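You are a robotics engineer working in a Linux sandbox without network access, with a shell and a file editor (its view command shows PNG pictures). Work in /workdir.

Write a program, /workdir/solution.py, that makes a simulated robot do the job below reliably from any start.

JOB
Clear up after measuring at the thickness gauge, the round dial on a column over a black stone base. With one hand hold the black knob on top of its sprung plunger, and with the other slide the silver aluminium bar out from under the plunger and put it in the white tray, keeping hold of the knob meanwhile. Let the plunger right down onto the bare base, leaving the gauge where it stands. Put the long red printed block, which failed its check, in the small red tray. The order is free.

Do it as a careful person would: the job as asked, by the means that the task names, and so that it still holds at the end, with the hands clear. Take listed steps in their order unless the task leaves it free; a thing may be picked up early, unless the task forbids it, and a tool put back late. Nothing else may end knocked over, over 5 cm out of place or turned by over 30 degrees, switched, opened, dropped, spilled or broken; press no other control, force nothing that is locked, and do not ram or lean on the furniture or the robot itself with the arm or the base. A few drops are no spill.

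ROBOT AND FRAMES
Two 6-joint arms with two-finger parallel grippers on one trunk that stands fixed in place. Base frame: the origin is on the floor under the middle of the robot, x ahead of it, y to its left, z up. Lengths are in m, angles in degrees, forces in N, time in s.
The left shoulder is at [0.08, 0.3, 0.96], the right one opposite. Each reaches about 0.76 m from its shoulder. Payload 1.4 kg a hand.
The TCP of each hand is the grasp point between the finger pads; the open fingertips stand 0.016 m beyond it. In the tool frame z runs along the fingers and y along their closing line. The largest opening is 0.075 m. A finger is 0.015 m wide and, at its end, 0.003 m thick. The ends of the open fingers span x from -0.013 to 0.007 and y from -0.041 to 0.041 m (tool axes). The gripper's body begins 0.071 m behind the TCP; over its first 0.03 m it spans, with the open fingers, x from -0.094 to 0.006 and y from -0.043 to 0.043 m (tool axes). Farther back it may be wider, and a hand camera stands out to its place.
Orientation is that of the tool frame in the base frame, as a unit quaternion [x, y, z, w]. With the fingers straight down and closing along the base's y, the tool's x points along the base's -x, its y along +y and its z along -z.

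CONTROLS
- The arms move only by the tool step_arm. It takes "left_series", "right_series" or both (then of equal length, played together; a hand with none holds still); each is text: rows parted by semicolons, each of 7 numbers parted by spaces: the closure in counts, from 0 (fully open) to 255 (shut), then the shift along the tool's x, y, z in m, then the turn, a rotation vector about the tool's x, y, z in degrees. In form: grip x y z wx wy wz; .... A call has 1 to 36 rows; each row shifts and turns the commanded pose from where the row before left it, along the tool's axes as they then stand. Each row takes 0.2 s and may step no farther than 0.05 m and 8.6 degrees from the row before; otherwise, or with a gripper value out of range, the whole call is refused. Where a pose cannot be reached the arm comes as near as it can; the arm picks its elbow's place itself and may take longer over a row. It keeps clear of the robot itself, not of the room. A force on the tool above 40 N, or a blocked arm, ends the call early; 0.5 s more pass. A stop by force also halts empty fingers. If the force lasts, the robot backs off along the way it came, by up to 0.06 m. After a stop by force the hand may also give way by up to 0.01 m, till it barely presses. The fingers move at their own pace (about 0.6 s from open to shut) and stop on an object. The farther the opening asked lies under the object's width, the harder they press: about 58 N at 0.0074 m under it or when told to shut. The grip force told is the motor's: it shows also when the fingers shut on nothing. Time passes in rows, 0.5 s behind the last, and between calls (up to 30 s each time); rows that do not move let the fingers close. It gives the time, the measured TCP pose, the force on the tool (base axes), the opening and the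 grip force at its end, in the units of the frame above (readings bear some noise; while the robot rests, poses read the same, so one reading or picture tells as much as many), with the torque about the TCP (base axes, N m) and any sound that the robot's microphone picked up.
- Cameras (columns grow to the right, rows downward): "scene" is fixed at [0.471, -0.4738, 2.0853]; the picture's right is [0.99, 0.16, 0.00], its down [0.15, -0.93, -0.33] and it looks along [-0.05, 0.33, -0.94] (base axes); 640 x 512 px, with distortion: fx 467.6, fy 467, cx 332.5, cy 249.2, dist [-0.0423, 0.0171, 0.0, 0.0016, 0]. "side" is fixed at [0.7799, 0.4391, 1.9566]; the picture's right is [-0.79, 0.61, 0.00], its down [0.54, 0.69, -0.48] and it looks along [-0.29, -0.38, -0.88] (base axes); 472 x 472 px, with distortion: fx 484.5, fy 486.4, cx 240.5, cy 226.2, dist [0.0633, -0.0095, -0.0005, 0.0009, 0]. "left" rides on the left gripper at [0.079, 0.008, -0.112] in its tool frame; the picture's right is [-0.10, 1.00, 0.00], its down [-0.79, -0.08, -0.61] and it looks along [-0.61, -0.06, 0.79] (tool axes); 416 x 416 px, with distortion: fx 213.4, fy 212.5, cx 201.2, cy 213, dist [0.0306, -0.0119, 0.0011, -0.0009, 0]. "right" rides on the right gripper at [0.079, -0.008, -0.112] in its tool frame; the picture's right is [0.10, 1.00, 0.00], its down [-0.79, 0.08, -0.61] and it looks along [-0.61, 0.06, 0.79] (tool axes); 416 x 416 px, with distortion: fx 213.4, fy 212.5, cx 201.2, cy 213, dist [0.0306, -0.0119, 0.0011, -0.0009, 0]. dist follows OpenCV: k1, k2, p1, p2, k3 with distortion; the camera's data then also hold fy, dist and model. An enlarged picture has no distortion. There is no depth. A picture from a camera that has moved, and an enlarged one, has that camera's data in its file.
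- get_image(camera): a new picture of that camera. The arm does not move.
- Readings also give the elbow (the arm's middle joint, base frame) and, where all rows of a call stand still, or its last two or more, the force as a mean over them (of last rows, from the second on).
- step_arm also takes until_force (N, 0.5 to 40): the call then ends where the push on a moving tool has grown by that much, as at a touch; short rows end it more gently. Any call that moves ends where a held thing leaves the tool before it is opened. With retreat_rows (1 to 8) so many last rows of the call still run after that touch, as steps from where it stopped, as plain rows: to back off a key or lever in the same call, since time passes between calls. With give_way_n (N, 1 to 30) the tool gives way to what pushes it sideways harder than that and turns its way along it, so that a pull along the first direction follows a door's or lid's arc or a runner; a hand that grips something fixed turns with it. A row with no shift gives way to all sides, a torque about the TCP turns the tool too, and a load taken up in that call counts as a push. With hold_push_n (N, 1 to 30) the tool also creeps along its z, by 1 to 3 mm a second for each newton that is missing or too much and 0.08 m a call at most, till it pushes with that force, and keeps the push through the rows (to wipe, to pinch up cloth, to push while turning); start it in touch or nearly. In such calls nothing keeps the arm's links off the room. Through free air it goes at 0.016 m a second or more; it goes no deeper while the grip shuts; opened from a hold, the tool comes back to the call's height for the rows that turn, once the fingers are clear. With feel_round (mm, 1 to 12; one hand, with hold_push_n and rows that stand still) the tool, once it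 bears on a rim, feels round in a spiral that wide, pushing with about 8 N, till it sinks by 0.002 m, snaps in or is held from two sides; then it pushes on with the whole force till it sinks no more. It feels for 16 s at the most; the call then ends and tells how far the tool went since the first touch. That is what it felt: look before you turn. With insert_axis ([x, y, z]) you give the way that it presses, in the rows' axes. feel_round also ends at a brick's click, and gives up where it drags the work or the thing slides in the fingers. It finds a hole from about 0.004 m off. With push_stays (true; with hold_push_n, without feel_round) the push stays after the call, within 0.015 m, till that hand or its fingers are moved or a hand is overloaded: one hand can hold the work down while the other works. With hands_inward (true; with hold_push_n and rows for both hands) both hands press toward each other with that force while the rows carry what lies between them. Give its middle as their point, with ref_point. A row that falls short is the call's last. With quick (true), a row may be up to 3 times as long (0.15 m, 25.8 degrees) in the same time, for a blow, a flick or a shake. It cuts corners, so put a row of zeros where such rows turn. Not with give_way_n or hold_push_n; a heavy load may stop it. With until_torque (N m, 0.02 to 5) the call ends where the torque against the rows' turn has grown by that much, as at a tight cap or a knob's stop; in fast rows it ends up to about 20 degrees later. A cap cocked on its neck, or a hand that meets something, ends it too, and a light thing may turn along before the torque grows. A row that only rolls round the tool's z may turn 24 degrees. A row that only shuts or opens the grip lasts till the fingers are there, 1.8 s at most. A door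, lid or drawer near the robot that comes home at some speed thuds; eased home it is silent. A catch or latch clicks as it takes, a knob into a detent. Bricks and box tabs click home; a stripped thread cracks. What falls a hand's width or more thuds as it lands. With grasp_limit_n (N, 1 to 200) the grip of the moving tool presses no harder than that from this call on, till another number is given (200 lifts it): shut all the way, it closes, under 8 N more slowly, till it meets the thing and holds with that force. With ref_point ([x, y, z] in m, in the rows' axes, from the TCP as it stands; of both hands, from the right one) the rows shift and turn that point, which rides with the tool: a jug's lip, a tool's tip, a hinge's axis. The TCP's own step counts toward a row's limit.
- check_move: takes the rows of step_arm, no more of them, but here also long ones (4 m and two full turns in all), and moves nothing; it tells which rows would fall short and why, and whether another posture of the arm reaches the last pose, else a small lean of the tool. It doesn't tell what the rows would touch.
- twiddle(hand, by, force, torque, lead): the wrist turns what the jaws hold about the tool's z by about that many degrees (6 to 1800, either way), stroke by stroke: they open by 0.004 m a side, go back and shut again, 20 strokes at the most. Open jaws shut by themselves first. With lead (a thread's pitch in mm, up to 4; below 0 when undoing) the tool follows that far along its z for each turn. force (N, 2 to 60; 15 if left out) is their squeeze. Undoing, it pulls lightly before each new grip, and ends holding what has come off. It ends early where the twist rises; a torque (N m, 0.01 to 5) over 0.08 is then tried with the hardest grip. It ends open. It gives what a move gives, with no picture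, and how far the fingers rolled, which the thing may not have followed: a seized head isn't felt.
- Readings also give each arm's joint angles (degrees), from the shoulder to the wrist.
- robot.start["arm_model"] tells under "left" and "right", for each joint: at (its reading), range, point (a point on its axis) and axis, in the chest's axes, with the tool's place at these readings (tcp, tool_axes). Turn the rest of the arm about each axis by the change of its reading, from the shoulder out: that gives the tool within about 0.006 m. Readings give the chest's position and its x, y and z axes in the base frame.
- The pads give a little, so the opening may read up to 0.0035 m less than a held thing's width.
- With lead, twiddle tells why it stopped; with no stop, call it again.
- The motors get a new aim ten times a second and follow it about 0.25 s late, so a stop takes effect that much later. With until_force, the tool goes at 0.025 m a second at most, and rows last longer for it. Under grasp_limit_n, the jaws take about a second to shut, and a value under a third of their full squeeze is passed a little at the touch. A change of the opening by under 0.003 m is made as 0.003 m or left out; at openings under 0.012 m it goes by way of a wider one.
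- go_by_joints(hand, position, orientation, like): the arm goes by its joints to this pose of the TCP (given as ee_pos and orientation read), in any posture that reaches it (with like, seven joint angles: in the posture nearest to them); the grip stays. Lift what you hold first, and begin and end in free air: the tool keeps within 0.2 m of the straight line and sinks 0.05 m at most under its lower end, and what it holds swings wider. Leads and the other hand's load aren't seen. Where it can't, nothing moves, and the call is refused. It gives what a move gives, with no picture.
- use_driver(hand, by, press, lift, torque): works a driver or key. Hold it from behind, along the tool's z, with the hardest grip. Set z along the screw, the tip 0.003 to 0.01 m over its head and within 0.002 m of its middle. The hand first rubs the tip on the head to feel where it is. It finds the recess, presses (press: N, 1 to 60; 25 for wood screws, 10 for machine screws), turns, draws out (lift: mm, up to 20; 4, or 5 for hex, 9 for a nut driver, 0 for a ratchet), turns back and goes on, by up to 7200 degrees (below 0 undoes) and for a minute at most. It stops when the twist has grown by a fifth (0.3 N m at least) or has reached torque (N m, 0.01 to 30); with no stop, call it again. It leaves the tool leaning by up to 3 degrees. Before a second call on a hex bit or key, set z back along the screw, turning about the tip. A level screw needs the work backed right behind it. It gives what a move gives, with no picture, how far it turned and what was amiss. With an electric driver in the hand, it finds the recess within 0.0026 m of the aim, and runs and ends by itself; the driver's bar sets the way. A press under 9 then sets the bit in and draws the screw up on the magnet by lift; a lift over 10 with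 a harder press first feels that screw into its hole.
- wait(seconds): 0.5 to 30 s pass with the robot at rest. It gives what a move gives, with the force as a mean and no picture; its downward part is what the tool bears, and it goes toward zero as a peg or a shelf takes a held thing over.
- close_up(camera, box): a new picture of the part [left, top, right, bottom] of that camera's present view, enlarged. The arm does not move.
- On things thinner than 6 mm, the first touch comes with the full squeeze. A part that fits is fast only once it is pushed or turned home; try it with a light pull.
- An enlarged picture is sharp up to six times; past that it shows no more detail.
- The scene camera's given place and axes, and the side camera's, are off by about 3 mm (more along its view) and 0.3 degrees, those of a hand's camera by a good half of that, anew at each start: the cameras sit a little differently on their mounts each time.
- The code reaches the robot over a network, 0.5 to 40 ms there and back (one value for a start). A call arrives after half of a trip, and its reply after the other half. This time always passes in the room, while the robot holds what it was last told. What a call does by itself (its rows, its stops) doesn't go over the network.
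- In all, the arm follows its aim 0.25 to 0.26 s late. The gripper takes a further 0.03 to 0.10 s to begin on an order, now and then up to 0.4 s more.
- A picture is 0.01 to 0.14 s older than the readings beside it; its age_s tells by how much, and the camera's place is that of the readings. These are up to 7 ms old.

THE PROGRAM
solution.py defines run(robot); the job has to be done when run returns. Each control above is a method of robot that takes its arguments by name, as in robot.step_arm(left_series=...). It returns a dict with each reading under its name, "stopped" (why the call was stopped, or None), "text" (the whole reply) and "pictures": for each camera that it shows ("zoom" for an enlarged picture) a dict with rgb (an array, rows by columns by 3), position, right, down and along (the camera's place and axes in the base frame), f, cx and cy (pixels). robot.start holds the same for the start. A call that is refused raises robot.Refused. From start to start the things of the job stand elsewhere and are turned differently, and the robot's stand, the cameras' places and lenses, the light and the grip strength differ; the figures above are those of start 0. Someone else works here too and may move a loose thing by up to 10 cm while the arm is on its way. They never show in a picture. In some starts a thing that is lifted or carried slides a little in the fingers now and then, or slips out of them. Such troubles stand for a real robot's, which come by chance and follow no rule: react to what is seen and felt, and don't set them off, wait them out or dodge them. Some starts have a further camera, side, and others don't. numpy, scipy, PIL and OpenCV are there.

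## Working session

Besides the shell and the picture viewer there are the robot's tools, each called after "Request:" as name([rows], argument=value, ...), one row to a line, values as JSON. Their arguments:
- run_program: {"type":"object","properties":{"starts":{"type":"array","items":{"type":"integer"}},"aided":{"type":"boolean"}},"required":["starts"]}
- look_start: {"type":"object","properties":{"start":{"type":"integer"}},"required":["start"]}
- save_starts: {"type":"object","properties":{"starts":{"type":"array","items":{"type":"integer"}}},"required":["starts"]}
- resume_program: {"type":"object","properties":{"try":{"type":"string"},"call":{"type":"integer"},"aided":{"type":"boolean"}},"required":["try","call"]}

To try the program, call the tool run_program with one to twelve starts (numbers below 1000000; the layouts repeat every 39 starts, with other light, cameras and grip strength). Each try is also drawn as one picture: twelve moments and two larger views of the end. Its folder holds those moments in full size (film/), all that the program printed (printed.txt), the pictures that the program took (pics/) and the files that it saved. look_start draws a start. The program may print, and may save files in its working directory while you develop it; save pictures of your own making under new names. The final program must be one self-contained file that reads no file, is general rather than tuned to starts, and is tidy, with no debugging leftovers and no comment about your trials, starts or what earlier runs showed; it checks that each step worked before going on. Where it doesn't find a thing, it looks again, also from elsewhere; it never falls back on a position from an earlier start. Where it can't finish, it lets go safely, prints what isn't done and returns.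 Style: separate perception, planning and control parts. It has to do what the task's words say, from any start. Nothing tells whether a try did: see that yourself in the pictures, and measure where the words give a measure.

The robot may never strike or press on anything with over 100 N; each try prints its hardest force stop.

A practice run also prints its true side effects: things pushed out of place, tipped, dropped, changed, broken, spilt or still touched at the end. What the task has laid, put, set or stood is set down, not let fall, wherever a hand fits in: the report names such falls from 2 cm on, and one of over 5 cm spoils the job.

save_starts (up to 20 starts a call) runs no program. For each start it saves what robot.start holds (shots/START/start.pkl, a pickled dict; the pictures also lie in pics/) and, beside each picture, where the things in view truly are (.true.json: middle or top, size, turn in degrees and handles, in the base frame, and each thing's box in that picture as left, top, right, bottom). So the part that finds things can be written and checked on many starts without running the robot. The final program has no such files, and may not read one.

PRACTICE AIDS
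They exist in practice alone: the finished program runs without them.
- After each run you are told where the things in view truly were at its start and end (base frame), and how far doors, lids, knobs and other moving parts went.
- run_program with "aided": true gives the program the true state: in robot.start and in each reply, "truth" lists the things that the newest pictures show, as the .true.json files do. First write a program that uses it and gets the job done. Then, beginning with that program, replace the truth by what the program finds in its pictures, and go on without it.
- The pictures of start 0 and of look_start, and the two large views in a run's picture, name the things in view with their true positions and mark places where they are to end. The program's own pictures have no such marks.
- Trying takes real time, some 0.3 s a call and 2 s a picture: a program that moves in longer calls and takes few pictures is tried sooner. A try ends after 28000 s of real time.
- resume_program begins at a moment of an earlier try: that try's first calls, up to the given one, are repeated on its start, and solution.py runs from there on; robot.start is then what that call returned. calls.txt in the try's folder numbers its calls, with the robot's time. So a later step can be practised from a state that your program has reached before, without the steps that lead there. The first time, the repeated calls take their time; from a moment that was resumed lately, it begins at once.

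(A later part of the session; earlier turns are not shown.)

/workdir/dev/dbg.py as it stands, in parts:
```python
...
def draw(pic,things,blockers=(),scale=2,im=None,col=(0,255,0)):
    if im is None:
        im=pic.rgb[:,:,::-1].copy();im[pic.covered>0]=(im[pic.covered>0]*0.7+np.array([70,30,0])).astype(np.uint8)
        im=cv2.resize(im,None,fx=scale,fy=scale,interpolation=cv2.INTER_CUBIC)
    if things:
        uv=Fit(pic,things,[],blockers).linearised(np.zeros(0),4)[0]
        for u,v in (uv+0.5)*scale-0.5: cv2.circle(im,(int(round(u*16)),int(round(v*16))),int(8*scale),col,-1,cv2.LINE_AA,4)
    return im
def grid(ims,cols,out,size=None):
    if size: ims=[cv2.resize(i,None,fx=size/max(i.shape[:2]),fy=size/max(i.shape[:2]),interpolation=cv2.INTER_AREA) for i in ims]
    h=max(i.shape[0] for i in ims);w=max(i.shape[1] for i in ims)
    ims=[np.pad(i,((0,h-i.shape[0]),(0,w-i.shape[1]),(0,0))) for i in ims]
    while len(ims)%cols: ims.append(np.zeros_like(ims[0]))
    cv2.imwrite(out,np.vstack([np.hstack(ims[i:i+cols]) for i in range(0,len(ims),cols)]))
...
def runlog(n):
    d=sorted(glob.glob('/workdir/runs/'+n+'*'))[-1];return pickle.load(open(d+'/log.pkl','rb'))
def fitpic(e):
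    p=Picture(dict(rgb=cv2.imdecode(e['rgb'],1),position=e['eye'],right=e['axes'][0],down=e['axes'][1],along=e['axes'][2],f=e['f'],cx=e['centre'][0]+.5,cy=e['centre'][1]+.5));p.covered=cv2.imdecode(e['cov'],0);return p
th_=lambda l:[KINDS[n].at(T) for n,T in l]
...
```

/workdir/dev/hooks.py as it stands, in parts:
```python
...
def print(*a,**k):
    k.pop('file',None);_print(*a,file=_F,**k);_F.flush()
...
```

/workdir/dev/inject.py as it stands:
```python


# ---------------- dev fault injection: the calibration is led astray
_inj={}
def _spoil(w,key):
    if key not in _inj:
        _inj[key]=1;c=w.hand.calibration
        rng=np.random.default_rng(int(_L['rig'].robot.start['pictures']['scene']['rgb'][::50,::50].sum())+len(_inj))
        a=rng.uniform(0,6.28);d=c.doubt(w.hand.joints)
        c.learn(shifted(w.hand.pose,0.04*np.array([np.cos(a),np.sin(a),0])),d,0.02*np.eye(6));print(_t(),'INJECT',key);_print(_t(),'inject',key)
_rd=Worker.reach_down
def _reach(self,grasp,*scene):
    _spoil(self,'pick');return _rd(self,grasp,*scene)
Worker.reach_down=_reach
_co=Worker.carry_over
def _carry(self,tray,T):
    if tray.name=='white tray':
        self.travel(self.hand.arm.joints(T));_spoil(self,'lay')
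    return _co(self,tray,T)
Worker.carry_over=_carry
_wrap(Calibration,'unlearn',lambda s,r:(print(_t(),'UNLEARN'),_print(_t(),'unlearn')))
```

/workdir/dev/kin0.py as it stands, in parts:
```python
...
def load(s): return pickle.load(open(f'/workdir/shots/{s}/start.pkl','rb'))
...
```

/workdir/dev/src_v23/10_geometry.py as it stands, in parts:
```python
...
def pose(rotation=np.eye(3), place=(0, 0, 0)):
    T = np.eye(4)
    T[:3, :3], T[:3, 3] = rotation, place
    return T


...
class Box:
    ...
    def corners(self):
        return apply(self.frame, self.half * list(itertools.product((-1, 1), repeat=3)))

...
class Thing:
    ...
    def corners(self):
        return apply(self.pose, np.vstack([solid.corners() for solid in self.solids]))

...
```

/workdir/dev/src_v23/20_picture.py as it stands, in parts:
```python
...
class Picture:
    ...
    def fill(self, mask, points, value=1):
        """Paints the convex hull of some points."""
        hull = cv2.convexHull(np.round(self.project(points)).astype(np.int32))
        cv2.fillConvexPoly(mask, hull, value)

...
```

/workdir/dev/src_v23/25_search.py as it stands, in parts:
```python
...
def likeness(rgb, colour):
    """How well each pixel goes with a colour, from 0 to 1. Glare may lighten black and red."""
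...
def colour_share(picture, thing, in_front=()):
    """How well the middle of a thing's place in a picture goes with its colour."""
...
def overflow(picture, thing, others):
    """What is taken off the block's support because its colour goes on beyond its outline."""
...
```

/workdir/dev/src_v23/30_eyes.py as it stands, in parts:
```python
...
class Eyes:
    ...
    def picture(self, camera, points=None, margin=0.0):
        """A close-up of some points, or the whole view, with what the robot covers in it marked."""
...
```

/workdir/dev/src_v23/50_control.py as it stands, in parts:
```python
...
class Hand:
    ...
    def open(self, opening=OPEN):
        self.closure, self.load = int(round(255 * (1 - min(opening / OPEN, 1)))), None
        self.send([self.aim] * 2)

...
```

Request:
run_program(starts=[2035,2049,2029,2039], aided=true)

```text
start 2035: the program ran to its end; ended at 412 s after 192 calls; force stops 0; side effects: none; picture: runs/071_start2035/film.png
truly, at the start (base frame, m): thickness gauge lifting knob middle [0.497, -0.37, 1.087], slid to 0.0195 (shut 0.0, open 0.04); profile offcut middle [0.502, -0.36, 0.91], turned -90.0 degrees; flake tray middle [0.656, -0.219, 0.88], turned 177.0 degrees; rough printed block middle [0.665, -0.595, 0.872], turned -144.0 degrees; red parts tray middle [0.596, -0.72, 0.873], turned -164.0 degrees; assembly bench swatches drawer middle [0.646, 0.28, 0.745], slid to 0.0 (shut 0.0, open 0.33); flexible printed bumper middle [0.75, 0.32, 0.87]; flexible printed bumper middle [0.75, 0.22, 0.87]; thickness gauge zero button middle [0.48, -0.37, 1.003], slid to -0.0 (shut 0.0, open 0.003); thickness gauge middle [0.53, -0.37, 0.975], turned -90.0 degrees; printed housing middle [0.79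, 0.1, 0.869], turned -90.0 degrees
truly, at the end (base frame, m): thickness gauge lifting knob middle [0.497, -0.37, 1.087], slid to 0.0195 (shut 0.0, open 0.04); profile offcut middle [0.502, -0.36, 0.91], turned -90.0 degrees; flake tray middle [0.656, -0.219, 0.88], turned 177.0 degrees; rough printed block middle [0.704, -0.561, 0.872], turned -157.0 degrees; red parts tray middle [0.596, -0.72, 0.873], turned -164.0 degrees; thickness gauge zero button middle [0.48, -0.37, 1.003], slid to -0.0 (shut 0.0, open 0.003); thickness gauge power switch middle [0.56, -0.37, 1.037], turned to -12.0 degrees (shut -12.0, open 12.0); thickness gauge middle [0.53, -0.37, 0.975], turned -90.0 degrees
truly, parts that move: thickness gauge lifting knob slides from 0 (shut) to 40 (open) mm: 19.5 at the start, 19.5 to 19.5 on the way, 19.5 at the end; assembly bench swatches drawer slides from 0 (shut) to 330 (open) mm: 0 at the start, 0 to 0 on the way, 0 at the end; thickness gauge zero button slides from 0 (shut) to 3 (open) mm: -0 at the start, -0 to -0 on the way, -0 at the end; thickness gauge power switch turns from -12 (shut) to 12 (open) degrees: -12 at the start, -12 to -12 on the way, -12 at the end; assembly bench fittings drawer slides from 0 (shut) to 330 (open) mm: 0 at the start, 0 to 0 on the way, 0 at the end; assembly bench prints drawer slides from 0 (shut) to 330 (open) mm: 0 at the start, 0 to 0 on the way, 0 at the end; second printed roller bearing slides from 0 (shut) to 6 (open) mm: 0 at the start, 0 to 0 on the way, 0 at the end
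setup 7 (array([ 0.688, -0.572,  0.872]), -153.0) 58
setup 7 (array([ 0.704, -0.561,  0.872]), -157.0) 102
setup done 135
 136.7 the block or the red tray is out of reach
 147.4 the block is out of reach
setup done 164
 165.6 the block or the red tray is out of reach
 175.4 the block is out of reach
setup done 192
 194.1 the block or the red tray is out of reach
 204.1 the block is out of reach
setup done 221
 222.5 the block or the red tray is out of reach
 232.5 the block is out of reach
setup done 249
 250.7 the block or the red tray is out of reach
 261.3 the block is out of reach
setup done 277
 279.1 the block or the red tray is out of reach
 289.4 the block is out of reach
setup done 304
 306.2 the block or the red tray is out of reach
 316.9 the block is out of reach
setup done 334
 335.4 the block or the red tray is out of reach
 346.1 the block is out of reach
setup done 361
 362.8 the block or the red tray is out of reach
 373.1 the block is out of reach
setup done 388
 389.4 the block or the red tray is out of reach
 400.2 the block is out of reach
NOT DONE putting the block in the red tray the block is out of reach
 400.2 skipped
NOT DONE clearing the gauge skipped

start 2049: the program ran to its end; ended at 250 s after 162 calls; force stops 0; side effects: none; picture: runs/071_start2049/film.png
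truly, at the start (base frame, m): thickness gauge lifting knob middle [0.497, 0.03, 1.087], slid to 0.0195 (shut 0.0, open 0.04); profile offcut middle [0.502, 0.04, 0.91], turned -90.0 degrees; flake tray middle [0.554, 0.409, 0.88], turned -83.0 degrees; rough printed block middle [0.677, -0.142, 0.872], turned -79.0 degrees; red parts tray middle [0.67, -0.318, 0.873], turned 160.0 degrees; thickness gauge middle [0.53, 0.03, 0.975], turned -90.0 degrees; thickness gauge zero button middle [0.48, 0.03, 1.003], slid to -0.0 (shut 0.0, open 0.003); assembly bench prints drawer middle [0.646, -0.42, 0.745], slid to 0.0 (shut 0.0, open 0.33); assembly bench fittings drawer middle [0.646, 0.13, 0.745], slid to 0.0 (shut 0.0, open 0.33); thickness gauge power switch middle [0.56, 0.03, 1.037], turned to -12.0 degrees (shut -12.0, open 12.0); printed gear middle [0.76, 0.32, 0.869], turned -90.0 degrees; ribbon roll middle [0.78, -0.29, 0.881], turned -90.0 degrees; battery cell middle [0.765, -0.41, 0.869], turned -90.0 degrees; ribbon roll middle [0.78, -0.2, 0.881], turned -90.0 degrees; printed knob middle [0.75, -0.12, 0.871], turned -90.0 degrees; first printed roller bearing middle [0.79, 0.23, 0.879], slid to 0.0 (shut 0.0, open 0.006)
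truly, at the end (base frame, m): thickness gauge lifting knob middle [0.497, 0.03, 1.087], slid to 0.0195 (shut 0.0, open 0.04); profile offcut middle [0.502, 0.04, 0.91], turned -90.0 degrees; flake tray middle [0.554, 0.409, 0.88], turned -83.0 degrees; rough printed block middle [0.674, -0.317, 0.876], turned -106.0 degrees; red parts tray middle [0.674, -0.319, 0.873], turned 163.0 degrees; thickness gauge zero button middle [0.48, 0.03, 1.003], slid to -0.0 (shut 0.0, open 0.003); assembly bench prints drawer middle [0.646, -0.42, 0.745], slid to 0.0 (shut 0.0, open 0.33)
truly, parts that move: thickness gauge lifting knob slides from 0 (shut) to 40 (open) mm: 19.5 at the start, 19.5 to 19.5 on the way, 19.5 at the end; thickness gauge zero button slides from 0 (shut) to 3 (open) mm: -0 at the start, -0 to -0 on the way, -0 at the end; assembly bench prints drawer slides from 0 (shut) to 330 (open) mm: 0 at the start, 0 to 0 on the way, 0 at the end; assembly bench fittings drawer slides from 0 (shut) to 330 (open) mm: 0 at the start, 0 to 0 on the way, 0 at the end; thickness gauge power switch turns from -12 (shut) to 12 (open) degrees: -12 at the start, -12 to -12 on the way, -12 at the end; first printed roller bearing slides from 0 (shut) to 6 (open) mm: 0 at the start, 0 to 0 on the way, 0 at the end; second printed roller bearing slides from 0 (shut) to 6 (open) mm: 0 at the start, 0 to 0 on the way, 0 at the end; tag printer print button slides from 0 (shut) to 3 (open) mm: -0 at the start, -0 to -0 on the way, -0 at the end
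  37.5 the block is not where it was
setup 21 (array([ 0.643, -0.039,  0.872]), -78.0) 136
setup done 142
 143.6 the block or the red tray is out of reach
 241.6 skipped
NOT DONE clearing the gauge skipped

start 2029: the program ran to its end; ended at 396 s after 235 calls; force stops 0; side effects: none; picture: runs/071_start2029/film.png
truly, at the start (base frame, m): thickness gauge lifting knob middle [0.547, 0.03, 1.087], slid to 0.0195 (shut 0.0, open 0.04); profile offcut middle [0.552, 0.04, 0.91], turned -90.0 degrees; flake tray middle [0.576, 0.287, 0.88], turned 107.0 degrees; rough printed block middle [0.62, -0.092, 0.872], turned -135.0 degrees; red parts tray middle [0.727, -0.277, 0.873], turned -67.0 degrees; thickness gauge zero button middle [0.53, 0.03, 1.003], slid to -0.0 (shut 0.0, open 0.003); thickness gauge middle [0.58, 0.03, 0.975], turned -90.0 degrees; assembly bench prints drawer middle [0.696, -0.42, 0.745], slid to 0.0 (shut 0.0, open 0.33); assembly bench fittings drawer middle [0.696, 0.13, 0.745], slid to 0.0 (shut 0.0, open 0.33); thickness gauge power switch middle [0.61, 0.03, 1.037], turned to -12.0 degrees (shut -12.0, open 12.0); printed gear middle [0.81, 0.32, 0.869], turned -90.0 degrees; battery cell middle [0.815, -0.41, 0.869], turned -90.0 degrees; ribbon roll middle [0.83, -0.29, 0.881], turned -90.0 degrees; printed knob middle [0.8, -0.12, 0.871], turned -90.0 degrees; ribbon roll middle [0.83, -0.2, 0.881], turned -90.0 degrees; printed housing middle [0.83, 0.41, 0.869], turned -90.0 degrees
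truly, at the end (base frame, m): thickness gauge lifting knob middle [0.547, 0.03, 1.087], slid to 0.0195 (shut 0.0, open 0.04); profile offcut middle [0.552, 0.04, 0.91], turned -90.0 degrees; flake tray middle [0.576, 0.287, 0.88], turned 107.0 degrees; rough printed block middle [0.699, -0.041, 0.872], turned -134.0 degrees; red parts tray middle [0.727, -0.277, 0.873], turned -67.0 degrees
truly, parts that move: thickness gauge lifting knob slides from 0 (shut) to 40 (open) mm: 19.5 at the start, 19.5 to 19.5 on the way, 19.5 at the end; thickness gauge zero button slides from 0 (shut) to 3 (open) mm: -0 at the start, -0 to -0 on the way, -0 at the end; assembly bench prints drawer slides from 0 (shut) to 330 (open) mm: 0 at the start, 0 to 0 on the way, 0 at the end; assembly bench fittings drawer slides from 0 (shut) to 330 (open) mm: 0 at the start, 0 to 0 on the way, 0 at the end; thickness gauge power switch turns from -12 (shut) to 12 (open) degrees: -12 at the start, -12 to -12 on the way, -12 at the end; second printed roller bearing slides from 0 (shut) to 6 (open) mm: 0 at the start, 0 to 0 on the way, 0 at the end
setup 1 (array([ 0.65 , -0.07 ,  0.872]), -145.0) 61
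setup 1 (array([ 0.689, -0.049,  0.872]), -148.0) 104
setup done 129
 131.1 the block or the red tray is out of reach
 172.6 the block or the red tray is out of reach
setup done 199
 201.1 the block or the red tray is out of reach
 208.1 the block is out of reach
setup done 221
 222.7 the block or the red tray is out of reach
 229.8 the block is out of reach
setup done 242
 244.3 the block or the red tray is out of reach
 251.3 the block is out of reach
setup done 264
 265.8 the block or the red tray is out of reach
 272.8 the block is out of reach
setup done 285
 287.3 the block or the red tray is out of reach
 294.4 the block is out of reach
setup done 307
 309.2 the block or the red tray is out of reach
 316.1 the block is out of reach
setup done 329
 330.8 the block or the red tray is out of reach
 338.1 the block is out of reach
setup done 350
 352.1 the block or the red tray is out of reach
 359.2 the block is out of reach
setup done 372
 373.6 the block or the red tray is out of reach
 380.9 the block is out of reach
NOT DONE putting the block in the red tray the block is out of reach
 380.9 skipped
NOT DONE clearing the gauge skipped

start 2039: the program ran to its end; ended at 543 s after 183 calls; force stops 0; side effects: none; picture: runs/071_start2039/film.png
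truly, at the start (base frame, m): thickness gauge lifting knob middle [0.497, 0.03, 1.087], slid to 0.0195 (shut 0.0, open 0.04); profile offcut middle [0.502, 0.04, 0.91], turned -90.0 degrees; flake tray middle [0.629, 0.212, 0.88], turned -33.0 degrees; rough printed block middle [0.609, -0.094, 0.872], turned 47.0 degrees; red parts tray middle [0.568, -0.402, 0.873], turned -78.0 degrees; thickness gauge middle [0.53, 0.03, 0.975], turned -90.0 degrees; thickness gauge zero button middle [0.48, 0.03, 1.003], slid to -0.0 (shut 0.0, open 0.003); assembly bench prints drawer middle [0.646, -0.42, 0.745], slid to 0.0 (shut 0.0, open 0.33); assembly bench fittings drawer middle [0.646, 0.13, 0.745], slid to 0.0 (shut 0.0, open 0.33); thickness gauge power switch middle [0.56, 0.03, 1.037], turned to -12.0 degrees (shut -12.0, open 12.0); printed gear middle [0.76, 0.32, 0.869], turned -90.0 degrees; ribbon roll middle [0.78, -0.29, 0.881], turned -90.0 degrees; battery cell middle [0.765, -0.41, 0.869], turned -90.0 degrees; ribbon roll middle [0.78, -0.2, 0.881], turned -90.0 degrees; printed knob middle [0.75, -0.12, 0.871], turned -90.0 degrees; printed housing middle [0.78, 0.41, 0.869], turned -90.0 degrees
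truly, at the end (base frame, m): thickness gauge lifting knob middle [0.497, 0.03, 1.087], slid to 0.0195 (shut 0.0, open 0.04); profile offcut middle [0.502, 0.04, 0.91], turned -90.0 degrees; flake tray middle [0.629, 0.212, 0.88], turned -33.0 degrees; rough printed block middle [0.635, -0.06, 0.872], turned 60.0 degrees; red parts tray middle [0.568, -0.402, 0.873], turned -78.0 degrees; thickness gauge zero button middle [0.48, 0.03, 1.003], slid to -0.0 (shut 0.0, open 0.003); assembly bench prints drawer middle [0.646, -0.42, 0.745], slid to 0.0 (shut 0.0, open 0.33)
truly, parts that move: thickness gauge lifting knob slides from 0 (shut) to 40 (open) mm: 19.5 at the start, 19.5 to 19.5 on the way, 19.5 at the end; thickness gauge zero button slides from 0 (shut) to 3 (open) mm: -0 at the start, -0 to -0 on the way, -0 at the end; assembly bench prints drawer slides from 0 (shut) to 330 (open) mm: 0 at the start, 0 to 0 on the way, 0 at the end; assembly bench fittings drawer slides from 0 (shut) to 330 (open) mm: 0 at the start, 0 to 0 on the way, 0 at the end; thickness gauge power switch turns from -12 (shut) to 12 (open) degrees: -12 at the start, -12 to -12 on the way, -12 at the end; second printed roller bearing slides from 0 (shut) to 6 (open) mm: 0 at the start, 0 to 0 on the way, 0 at the end
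setup 11 (array([ 0.635, -0.06 ,  0.872]), 60.0) 53
  94.4 the block is not where it was
 143.2 the block is not where it was
 190.8 the block is not where it was
 240.9 the block is not where it was
 290.7 the block is not where it was
 338.9 the block is not where it was
 389.8 the block is not where it was
 440.4 the block is not where it was
 486.6 the block is not where it was
 532.8 the block is not where it was
NOT DONE putting the block in the red tray the block is not where it was
 536.7 skipped
NOT DONE clearing the gauge skipped
```

```bash
cd /workdir/dev; awk '$1>50 && $1<150' ../runs/071_start2039/log.txt | cut -c1-200 | head -50; echo; awk '$1>128 && $1<212' ../runs/071_start2029/log.txt | cut -c1-200 | grep -v "creep\|settle"| head -50
```

```text
  51.1    open r [] 75.0 0.0
  53.0   look#13 r gauge 1 [0.72] [286] corr [ 1.8 -2.9  0.9] [-0.6 -0.1 -0.3] own [-0.4  0.3 -0.3]
  53.0   round#14 0.021 True 0.77/276 [ 0.634 -0.059  0.87 ] tilt 0
  53.0 trace r block
  53.0 locate r block
  53.0   examine#16 side block 0.63 [ 0.639 -0.057  0.872] -30 [0.4]
  53.0 nudge r block
  77.0    open r [] 75.0 0.1
  77.0 view r block
  78.4   look#17 r block 1 [0.72] [345] corr [ 2.3  0.3 -1.6] [-0.1 -0.1 -0.1] own [-0.9 -0.3  0.4]
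  78.4    plan choose_push tip[-22. -37.  23.] hp[52. 40.] sh[24. 44.  0.] -> [ 0.654 -0.032  0.872] -51
  78.4 reach_down r block
  90.0    open r ['0.0'] 0.0 41.0
  91.5   look#18 r block 0 [0.7] [334] corr [0. 0. 0.] [0. 0. 0.] own [-0.1 -0.5  0.1]
  94.4   look#19 r block 0 [0.69] [331] corr [0. 0. 0.] [0. 0. 0.] own [-0.1 -0.5 -0. ]
  94.4 SETBACK the block is not where it was
  94.4 recover l 
  94.4 recover r 
  95.9    open r ['25.0'] 25.1 0.1
  98.0 trace r block
  98.0 inspect r block
  99.4    open r [] 74.6 0.1
 101.0   look#20 r gauge 1 [0.7] [294] corr [-1.9  0.6  2. ] [-0.   0.1 -0.2] own [ 0.4 -0.1  0.7]
 101.0   round#21 0.021 True 0.72/279 [ 0.63  -0.06   0.873] tilt 0
 101.0 nudge r block
 126.1    open r [] 74.6 0.1
 126.1 view r block
 127.8   look#22 r block 1 [0.7] [330] corr [-0.5  1.  -1.6] [-0.4  0.2  0.5] own [ 0.  -0.3 -0.4]
 127.8    plan choose_push tip[-22. -37.  23.] hp[52. 40.] sh[24. 44. -0.] -> [ 0.652 -0.033  0.872] -51
 127.8 reach_down r block
 138.8    open r ['0.0'] 0.0 37.6
 140.3   look#23 r block 0 [0.7] [331] corr [0. 0. 0.] [0. 0. 0.] own [-0.2 -0.   0. ]
 143.2   look#24 r block 0 [0.71] [331] corr [0. 0. 0.] [0. 0. 0.] own [-0.1 -0.   0. ]
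 143.2 SETBACK the block is not where it was
 143.2 recover l 
 143.2 recover r 
 144.7    open r ['25.0'] 25.1 0.0
 146.8 trace r block
 146.8 inspect r block
 148.2    open r [] 74.8 0.0

 129.2 put r block,red tray
 129.2 trace r block
 129.2 locate r block
 129.2 park r 
 130.1 park l 
 131.1   examine#30 scene block 0.82 [ 0.689 -0.059  0.872] -58 [0.27]
 131.1 pick r block,red tray
 131.1 locate r red tray
 131.1   examine#31 scene red tray 0.73 [ 0.728 -0.287  0.873] -67 [0.73]
 131.1   examine#32 side red tray 0.70 [ 0.73  -0.28   0.873] -67 [0.7]
 131.1 SETBACK the block or the red tray is out of reach
 131.1 stand_down r 
 131.1 nudge r block
 134.9    open r [] 75.1 0.1
 134.9 view r block
 138.0   look#33 r block 1 [0.83] [295] corr [-2.  -1.7  1.4] [ 0.1  0.1 -0.1] own [ 0.7  0.5 -0.4]
 138.0    plan choose_push tip[ 22. -38.  23.] hp[78. 40.] sh[30.  1.  0.] -> [ 0.702 -0.052  0.872] -46
 138.0 reach_down r block
 149.3    open r ['0.0'] 0.0 46.1
 151.3   look#34 r block 1 [0.86] [243] corr [-0.7  3.   0.7] [-0.2  0.2  0.1] own [-0.  -0.3  0.1]
 151.3 align r block
 158.3   look#35 r block 1 [0.83] [250] corr [-0.  -0.3 -1. ] [-0.3  0.2 -0.1] own [-0.1 -0.  -0. ]
 158.3 descend r 
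 166.9 depart r 
 168.8 put r block,red tray
 168.8 trace r block
 168.8 inspect r block
 170.8    open r [] 75.1 0.0
 172.6   look#36 r gauge 1 [0.62] [274] corr [ 0.8 -0.8  0.2] [-0.1 -0.2 -0.1] own [-0.2  0.2 -0.2]
 172.6   round#37 0.021 True 0.78/255 [ 0.702 -0.048  0.871] tilt 1
 172.6 pick r block,red tray
 172.6 locate r red tray
 172.6   examine#38 scene red tray 0.72 [ 0.728 -0.287  0.873] -67 [0.72]
 172.6   examine#39 side red tray 0.70 [ 0.73  -0.28   0.873] -67 [0.7]
 172.6 SETBACK the block or the red tray is out of reach
 172.6 recover l 
 172.6 recover r 
 172.6 trace r block
 172.6 locate r block
 172.6   examine#41 scene block 0.80 [ 0.699 -0.051  0.872] -44 [0.34]
 172.6   examine#43 side block 0.75 [ 0.703 -0.046  0.872] -44 [0.32]
 172.6 park r 
 199.2 put r block,red tray
 199.2 trace r block
 199.2 locate r block
 199.2 park r 
 200.2 park l 
 201.1   examine#45 scene block 0.78 [ 0.699 -0.051  0.872] -44 [0.32]
 201.1 pick r block,red tray
 201.1 locate r red tray
```

```bash
cd /workdir/dev; cat > m8.py <<'EOF'
from dbg import *
d='/workdir/runs/071_start2039/'
grid([cv2.imread(d+f'fit{k:03d}.jpg') for k in (17,18,23)],3,'/tmp/a.png',500)
L=runlog('071_start2039')
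for k in(17,18,23):
    e=L['fits'][k];p=fitpic(e);t=th_(e['end'])[0];print(k,colour_share(p,t),overflow(p,t,th_(e['bl'])))
EOF
export OMP_NUM_THREADS=1; PYTHONPATH=.:$PYTHONPATH python m8.py
```

```text
17 1.0 0.13220581
18 1.0 0.22762303
23 1.0 0.2191351
```

View /tmp/a.png

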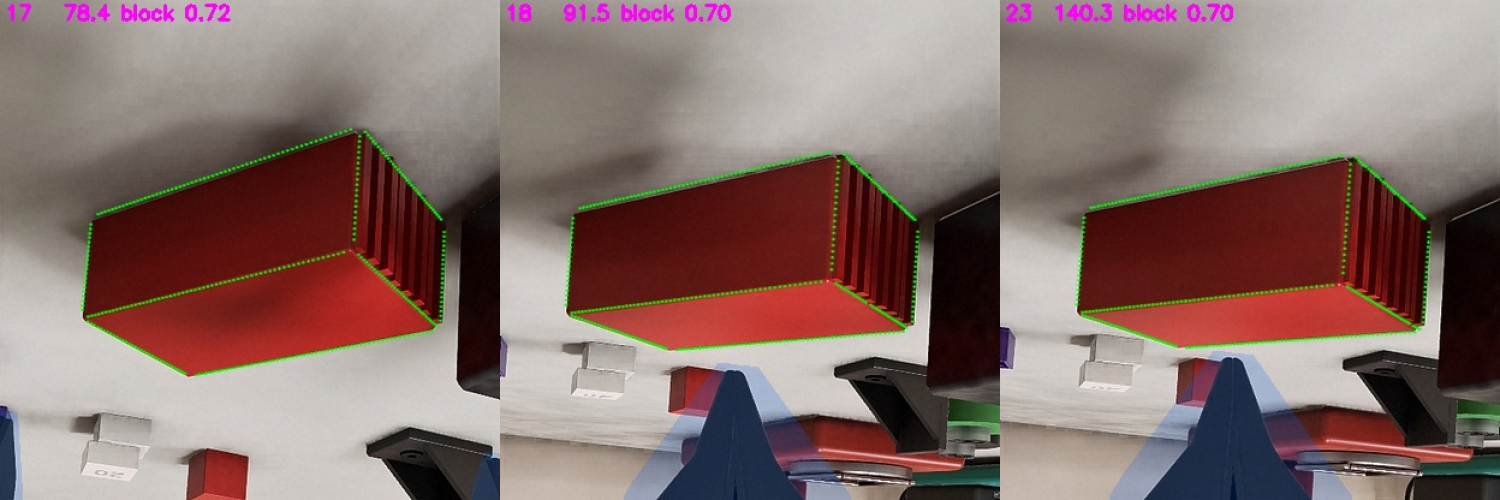

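```bash
cd /workdir/dev; awk '$1>28 && $1<100' ../runs/071_start2049/log.txt | grep "examine\|round\|SETB" | cut -c1-150 | head; cat > m9.py <<'EOF'
from dbg import *
def overflow2(picture, thing, others):
    band, own = np.zeros_like(picture.covered), thing.solids[0].corners() - thing.size[2] / 2 * Z
    for margin, value in ((0.012, 1), (0.003, 2), (-0.002, 3)):
        picture.fill(band, thing.middle + (own + margin * np.sign(own)) @ thing.pose[:3, :3].T, value)
    for other in others:
        if other.colour == thing.colour:
            picture.fill(band, other.corners(), 0)
    red = likeness(picture.rgb, thing.colour) * (band > 0) * (picture.covered == 0)
    patches = cv2.connectedComponents((red > 0.3).astype(np.uint8))[1]
    red *= np.isin(patches, patches[(band == 3) & (red > 0.3)])
    band = (band == 1) & (picture.covered == 0)
    return 1.5 * red[band].mean() if band.any() else 0.0
out=[];n=0;ims=[]
for d in sorted(glob.glob('/workdir/runs/0[3-7]*/log.pkl')):
    try: L=pickle.load(open(d,'rb'))
    except Exception: continue
    for k,e in enumerate(L['fits']):
        if e['end'][0][0]!='block' or e['support'][0]<0.5 or 'cam' not in e: continue
        try: p=fitpic(e);t=th_(e['end'])[0];bl=th_(e['bl'])
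        except Exception: continue
        a=overflow(p,t,bl);n+=1
        if a<0.05: continue
        b=overflow2(p,t,bl);s=e['support'][0]
        if a-b>0.04 and colour_share(p,t)>0.45:
            print(d.split('/')[3],k,e['cam'],'s %.2f old %.2f new %.2f'%(s,a,b),'FLIP'*int(s-a<0.5<s-b))
            if s-a<0.56 and s-b>0.48: ims.append(cv2.putText(draw(p,[t],scale=1),d.split('/')[3][:3]+' %d'%k,(5,30),0,1,(255,0,255),2))
print(n,len(ims))
if ims: grid(ims[:24],6,'/tmp/a.png',250)
EOF
export OMP_NUM_THREADS=1; PYTHONPATH=.:$PYTHONPATH python m9.py > /tmp/o.txt; grep -c . /tmp/o.txt; grep FLIP /tmp/o.txt | grep -v 071_start2039 | head -30; tail -1 /tmp/o.txt
```

```text
  37.5 SETBACK the block is not where it was
  44.0   round none
  44.0   round#17 0.054 True 0.85/204 [ 0.662 -0.078  0.872] tilt 0
27
666 1
```

```bash
cd /workdir/dev; ls; wc -l src/*.py; cat m9.py; cat mk.sh
```

```text
a3.py
a4.py
base.py
blind.py
cal1.py
cal2.py
cal3.py
cal4.py
d1.py
d2.py
dbg.py
e1.py
e2.py
e20.py
e21.py
e3.py
e4.py
e5.py
e6.py
e7.py
e8.py
ed.py
edge.py
em.py
f1.py
f2.py
f3.py
f4.py
final_v17.py
final_v18.py
final_v20.py
final_v21.py
final_v22.py
final_v23.py
fl.py
fl2.py
fv.py
g1.py
gb.py
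herr.pkl
hooks.py
hp.py
ih.py
ih2.py
inject.py
inject_droop.py
inject_drop.py
inject_low.py
inject_moved.py
inject_short.py
kin0.py
lay.py
m1.py
m2.py
m3.py
m4.py
m5.py
m6.py
m7.py
m8.py
m9.py
mk.sh
mont.py
o1
o2
only_block.py
p1.py
p2.py
p3.py
q1.py
q10.py
q11.py
q12.py
q13.py
q14.py
q15.py
q16.py
q2.py
q3.py
q4.py
q5.py
q6.py
q7.py
q8.py
q9.py
r1.py
r2.py
resume.py
show.py
src
src_v10
src_v11
src_v12
src_v13
src_v14
src_v15
src_v16
src_v17
src_v18
src_v19
src_v20
src_v21
src_v22
src_v23
t1.py
tri.py
v1.py
v2.py
v3.py
v4.py
v5.py
v6.py
v7.py
x1.py
x2.py
x_crowd.py
x_drag.py
x_push.py
zm.py
   381 src/10_geometry.py
   144 src/15_arm.py
   236 src/20_picture.py
   135 src/25_search.py
   334 src/30_eyes.py
   193 src/40_paths.py
   520 src/45_plans.py
   190 src/50_control.py
   746 src/60_job.py
  2879 total
from dbg import *
def overflow2(picture, thing, others):
    band, own = np.zeros_like(picture.covered), thing.solids[0].corners() - thing.size[2] / 2 * Z
    for margin, value in ((0.012, 1), (0.003, 2), (-0.002, 3)):
        picture.fill(band, thing.middle + (own + margin * np.sign(own)) @ thing.pose[:3, :3].T, value)
    for other in others:
        if other.colour == thing.colour:
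            picture.fill(band, other.corners(), 0)
    red = likeness(picture.rgb, thing.colour) * (band > 0) * (picture.covered == 0)
    patches = cv2.connectedComponents((red > 0.3).astype(np.uint8))[1]
    red *= np.isin(patches, patches[(band == 3) & (red > 0.3)])
    band = (band == 1) & (picture.covered == 0)
    return 1.5 * red[band].mean() if band.any() else 0.0
out=[];n=0;ims=[]
for d in sorted(glob.glob('/workdir/runs/0[3-7]*/log.pkl')):
    try: L=pickle.load(open(d,'rb'))
    except Exception: continue
    for k,e in enumerate(L['fits']):
        if e['end'][0][0]!='block' or e['support'][0]<0.5 or 'cam' not in e: continue
        try: p=fitpic(e);t=th_(e['end'])[0];bl=th_(e['bl'])
        except Exception: continue
        a=overflow(p,t,bl);n+=1
        if a<0.05: continue
        b=overflow2(p,t,bl);s=e['support'][0]
        if a-b>0.04 and colour_share(p,t)>0.45:
            print(d.split('/')[3],k,e['cam'],'s %.2f old %.2f new %.2f'%(s,a,b),'FLIP'*int(s-a<0.5<s-b))
            if s-a<0.56 and s-b>0.48: ims.append(cv2.putText(draw(p,[t],scale=1),d.split('/')[3][:3]+' %d'%k,(5,30),0,1,(255,0,255),2))
print(n,len(ims))
if ims: grid(ims[:24],6,'/tmp/a.png',250)
#!/bin/bash
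cd /workdir/dev; if [ "$1" = final ]; then cat src/*.py > ../solution.py; elif [ "$1" = inject ]; then cat src/*.py hooks.py inject.py > ../solution.py; else cat src/*.py hooks.py > ../solution.py; fi; python -c "import ast;ast.parse(open('/workdir/solution.py').read())"; wc -l ../solution.py
```

```bash
cd /workdir/dev; cat src/25_search.py
```

```text
# ======================================================================================
# Perception: where in a picture a thing may be
# ======================================================================================

MAP_CORNER, MAP_CELLS, MAP_STEP = np.array([0.2, -0.96]), (360, 850), 0.002
SEARCH_RADIUS = 0.82               # from the nearer shoulder
SEARCH_DEPTH = 0.36                # from the bench's front edge


def likeness(rgb, colour):
    """How well each pixel goes with a colour, from 0 to 1. Glare may lighten black and red."""
    r, g, b = np.moveaxis(rgb.astype(np.float32) + 6, -1, 0)
    if colour == "red":
        return np.clip(((r - g - np.abs(g - b)) / (r + g) - 0.04) / 0.08, 0, 1)
    lightness = (r + g + b) / np.percentile(r + g + b, 70)
    greyness = np.clip((np.minimum(np.minimum(r, g), b) / np.maximum(np.maximum(r, g), b) - 0.55) / 0.15, 0, 1)
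    return greyness * (np.clip(1.5 - lightness, 0.5, 1) if colour == "black" else np.clip(lightness / 0.2 - 1, 0, 1))


def colour_share(picture, thing, in_front=()):
    """How well the middle of a thing's place in a picture goes with its colour."""
    mask = np.zeros_like(picture.covered)
    picture.fill(mask, thing.middle + 0.8 * (thing.corners() - thing.middle))
    for other in in_front:
        picture.fill(mask, other.corners(), 0)
    mask = (mask > 0) & (picture.covered == 0)
    return likeness(picture.rgb, thing.colour)[mask].mean() if mask.any() else 0.0


def overflow(picture, thing, others):
    """What is taken off the block's support because its colour goes on beyond its outline."""
    if thing.name != BLOCK.name:
        return 0.0
    band, own = np.zeros_like(picture.covered), thing.solids[0].corners() - thing.size[2] / 2 * Z
    for margin, value in ((0.012, 1), (0.003, 0)):
        picture.fill(band, thing.middle + (own + margin * np.sign(own)) @ thing.pose[:3, :3].T, value)
    for other in others:
        if other.colour == thing.colour:
            picture.fill(band, other.corners(), 0)
    band = (band > 0) & (picture.covered == 0)
    return 1.5 * likeness(picture.rgb, thing.colour)[band].mean() if band.any() else 0.0


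def open_share(picture, thing, others):
    """The share of a thing's edges that neither the robot nor other things would hide."""
    points = thing.edges(picture.eye, 0.003)[0]
    points = points[~thing.hides(picture.eye, points)]
    return np.all([picture.shows(points)] + [~other.hides(picture.eye, points) for other in others], axis=0).mean()


def rectangles(picture, thing, height, bench, count):
    """Poses on the bench at which the picture shows the thing's footprint at the given height."""
    cells = np.dstack(np.meshgrid(*map(np.arange, MAP_CELLS)))
    ground = np.dstack([MAP_CORNER + MAP_STEP * cells, np.full(cells.shape[:2], BENCH + height)])
    uv = picture.project(ground)
    visible = picture.shows(ground.reshape(-1, 3)).reshape(cells.shape[:2])
    view = Picture(dict(rgb=sample(picture.rgb, uv), position=Z, right=X, down=Y, along=Z, f=1, cx=0, cy=0))
    field = view.edge_field(1.5) * visible[..., None]
    half = thing.size[:2] / 2
    coloured = sample(likeness(picture.rgb, thing.colour), uv) * visible
    weight = np.minimum(cv2.blur(coloured, (int(2 * half[1] / MAP_STEP),) * 2) / 0.7, 1)
    weight *= np.hypot(ground[..., 0] - 0.08, np.abs(ground[..., 1]) - 0.3) < SEARCH_RADIUS
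    if bench is not None:
        depth = apply(inverse(bench), ground)[..., 0]
        weight *= (depth > 0.005) & (depth < SEARCH_DEPTH)

    outline = along_outline(*half, 0.003, 0, MAP_STEP)
    reach = int(np.hypot(*half) / MAP_STEP) + 2
    best, best_yaw = np.zeros_like(coloured), np.zeros_like(coloured)
    for yaw in np.arange(-90, 90, 90 / int(reach * 0.6)):
        points, directions = (part @ turn(Z, yaw).T for part in np.hsplit(outline, 2))
        column, row = np.round(points[:, :2] / MAP_STEP + reach).astype(int).T
        angle = 2 * np.arctan2(directions[:, 0], -directions[:, 1])
        kernel = np.zeros((2 * reach + 1, 2 * reach + 1, 2), np.float32)
        np.add.at(kernel, (row, column), np.stack([np.cos(angle), np.sin(angle)], 1) / len(outline))
        match = sum(cv2.filter2D(field[..., k], -1, kernel[..., k]) for k in (0, 1))
        best_yaw[match > best] = yaw
        best = np.maximum(best, match)

    best *= weight
    found = []
    while len(found) < count and best.max() > 0.08:
        row, column = np.unravel_index(best.argmax(), best.shape)
        found.append(standing(*ground[row, column, :2], best_yaw[row, column]))
        cv2.circle(best, (int(column), int(row)), 4, 0, -1)
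    return found


def candidates(picture, thing, bench, count):
    """The likeliest few places of a thing on the bench."""
    rated = []
    for T in rectangles(picture, thing, brim(thing), bench, 80):
        fit = Fit(picture, [thing.at(T)], [sliding([0], T[:3, 3], 0.005, 3)])
        fit = fit.refined(fit.amounts, (1.5, 1.0))
        rated.append((fit.score * min(colour_share(picture, fit.things[0]) / 0.7, 1), fit.things[0]))
    best = []
    for _, found in sorted(rated, key=lambda pair: -pair[0]):
        if all(apart(found.pose, other.pose)[0] > 0.025 for other in best):
            best.append(found)
    return best[:count]


def settled(things, supports):
    """Things as they come to rest, let down where they are, on the bench and on what stands there."""
    def cells(points):
        return np.clip(2 * (points[..., :2] - MAP_CORNER) / MAP_STEP, 0, 2 * np.array(MAP_CELLS) - 1).astype(np.int32)

    heights = np.full(2 * np.flip(MAP_CELLS), BENCH)
    solids = [apply(support.pose, solid.corners()) for support in supports for solid in support.solids]
    for corners in sorted(solids, key=lambda corners: corners[:, 2].max()):
        if corners[:, 2].min() < BENCH + 0.01:
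            cv2.fillConvexPoly(heights, cv2.convexHull(cells(corners)), corners[:, 2].max())
    for thing in things:
        spread = [np.linspace(-side / 2, side / 2, int(side / 0.002) + 1) for side in thing.size[:2]]
        underside, tilt = np.array(list(itertools.product(*spread, [-thing.size[2] / 2]))), np.zeros(2)
        for step in (7, 1.2):
            tilts = tilt + step * np.array(list(itertools.product(range(-6, 7), repeat=2)))
            rotations = thing.resting().pose[:3, :3] @ Rotation.from_euler("YX", tilts, degrees=True).as_matrix()
            points = underside @ rotations.transpose(0, 2, 1) + (*thing.middle[:2], 0)
            column, row = np.moveaxis(cells(points), -1, 0)
            levels = (heights[row, column] - points[..., 2]).max(1)
            tilt, rotation = tilts[levels.argmin()], rotations[levels.argmin()]
        yield thing.at(pose(rotation, (*thing.middle[:2], levels.min())) @ pose(place=-thing.size[2] / 2 * Z))


def resting_places(thing, supports, reach):
    """Ways in which a thing may have come to rest within reach of where it was let go, the likeliest first."""
    flat = [bedded(thing, tray) for tray in supports if len(tray.walls) and is_over(thing, tray)]
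    start = (flat + [thing])[0].resting().pose
    moves = itertools.product((0, -1 / 3, 1 / 3, -2 / 3, 2 / 3, -1, 1), (0, -0.4, 0.4), (0, -400, 400))
    yield from flat
    places = [start @ standing(*reach * np.array(move), 0) for move in moves]
    yield from settled([shape.at(place) for shape in stances(thing) for place in places], supports)
```

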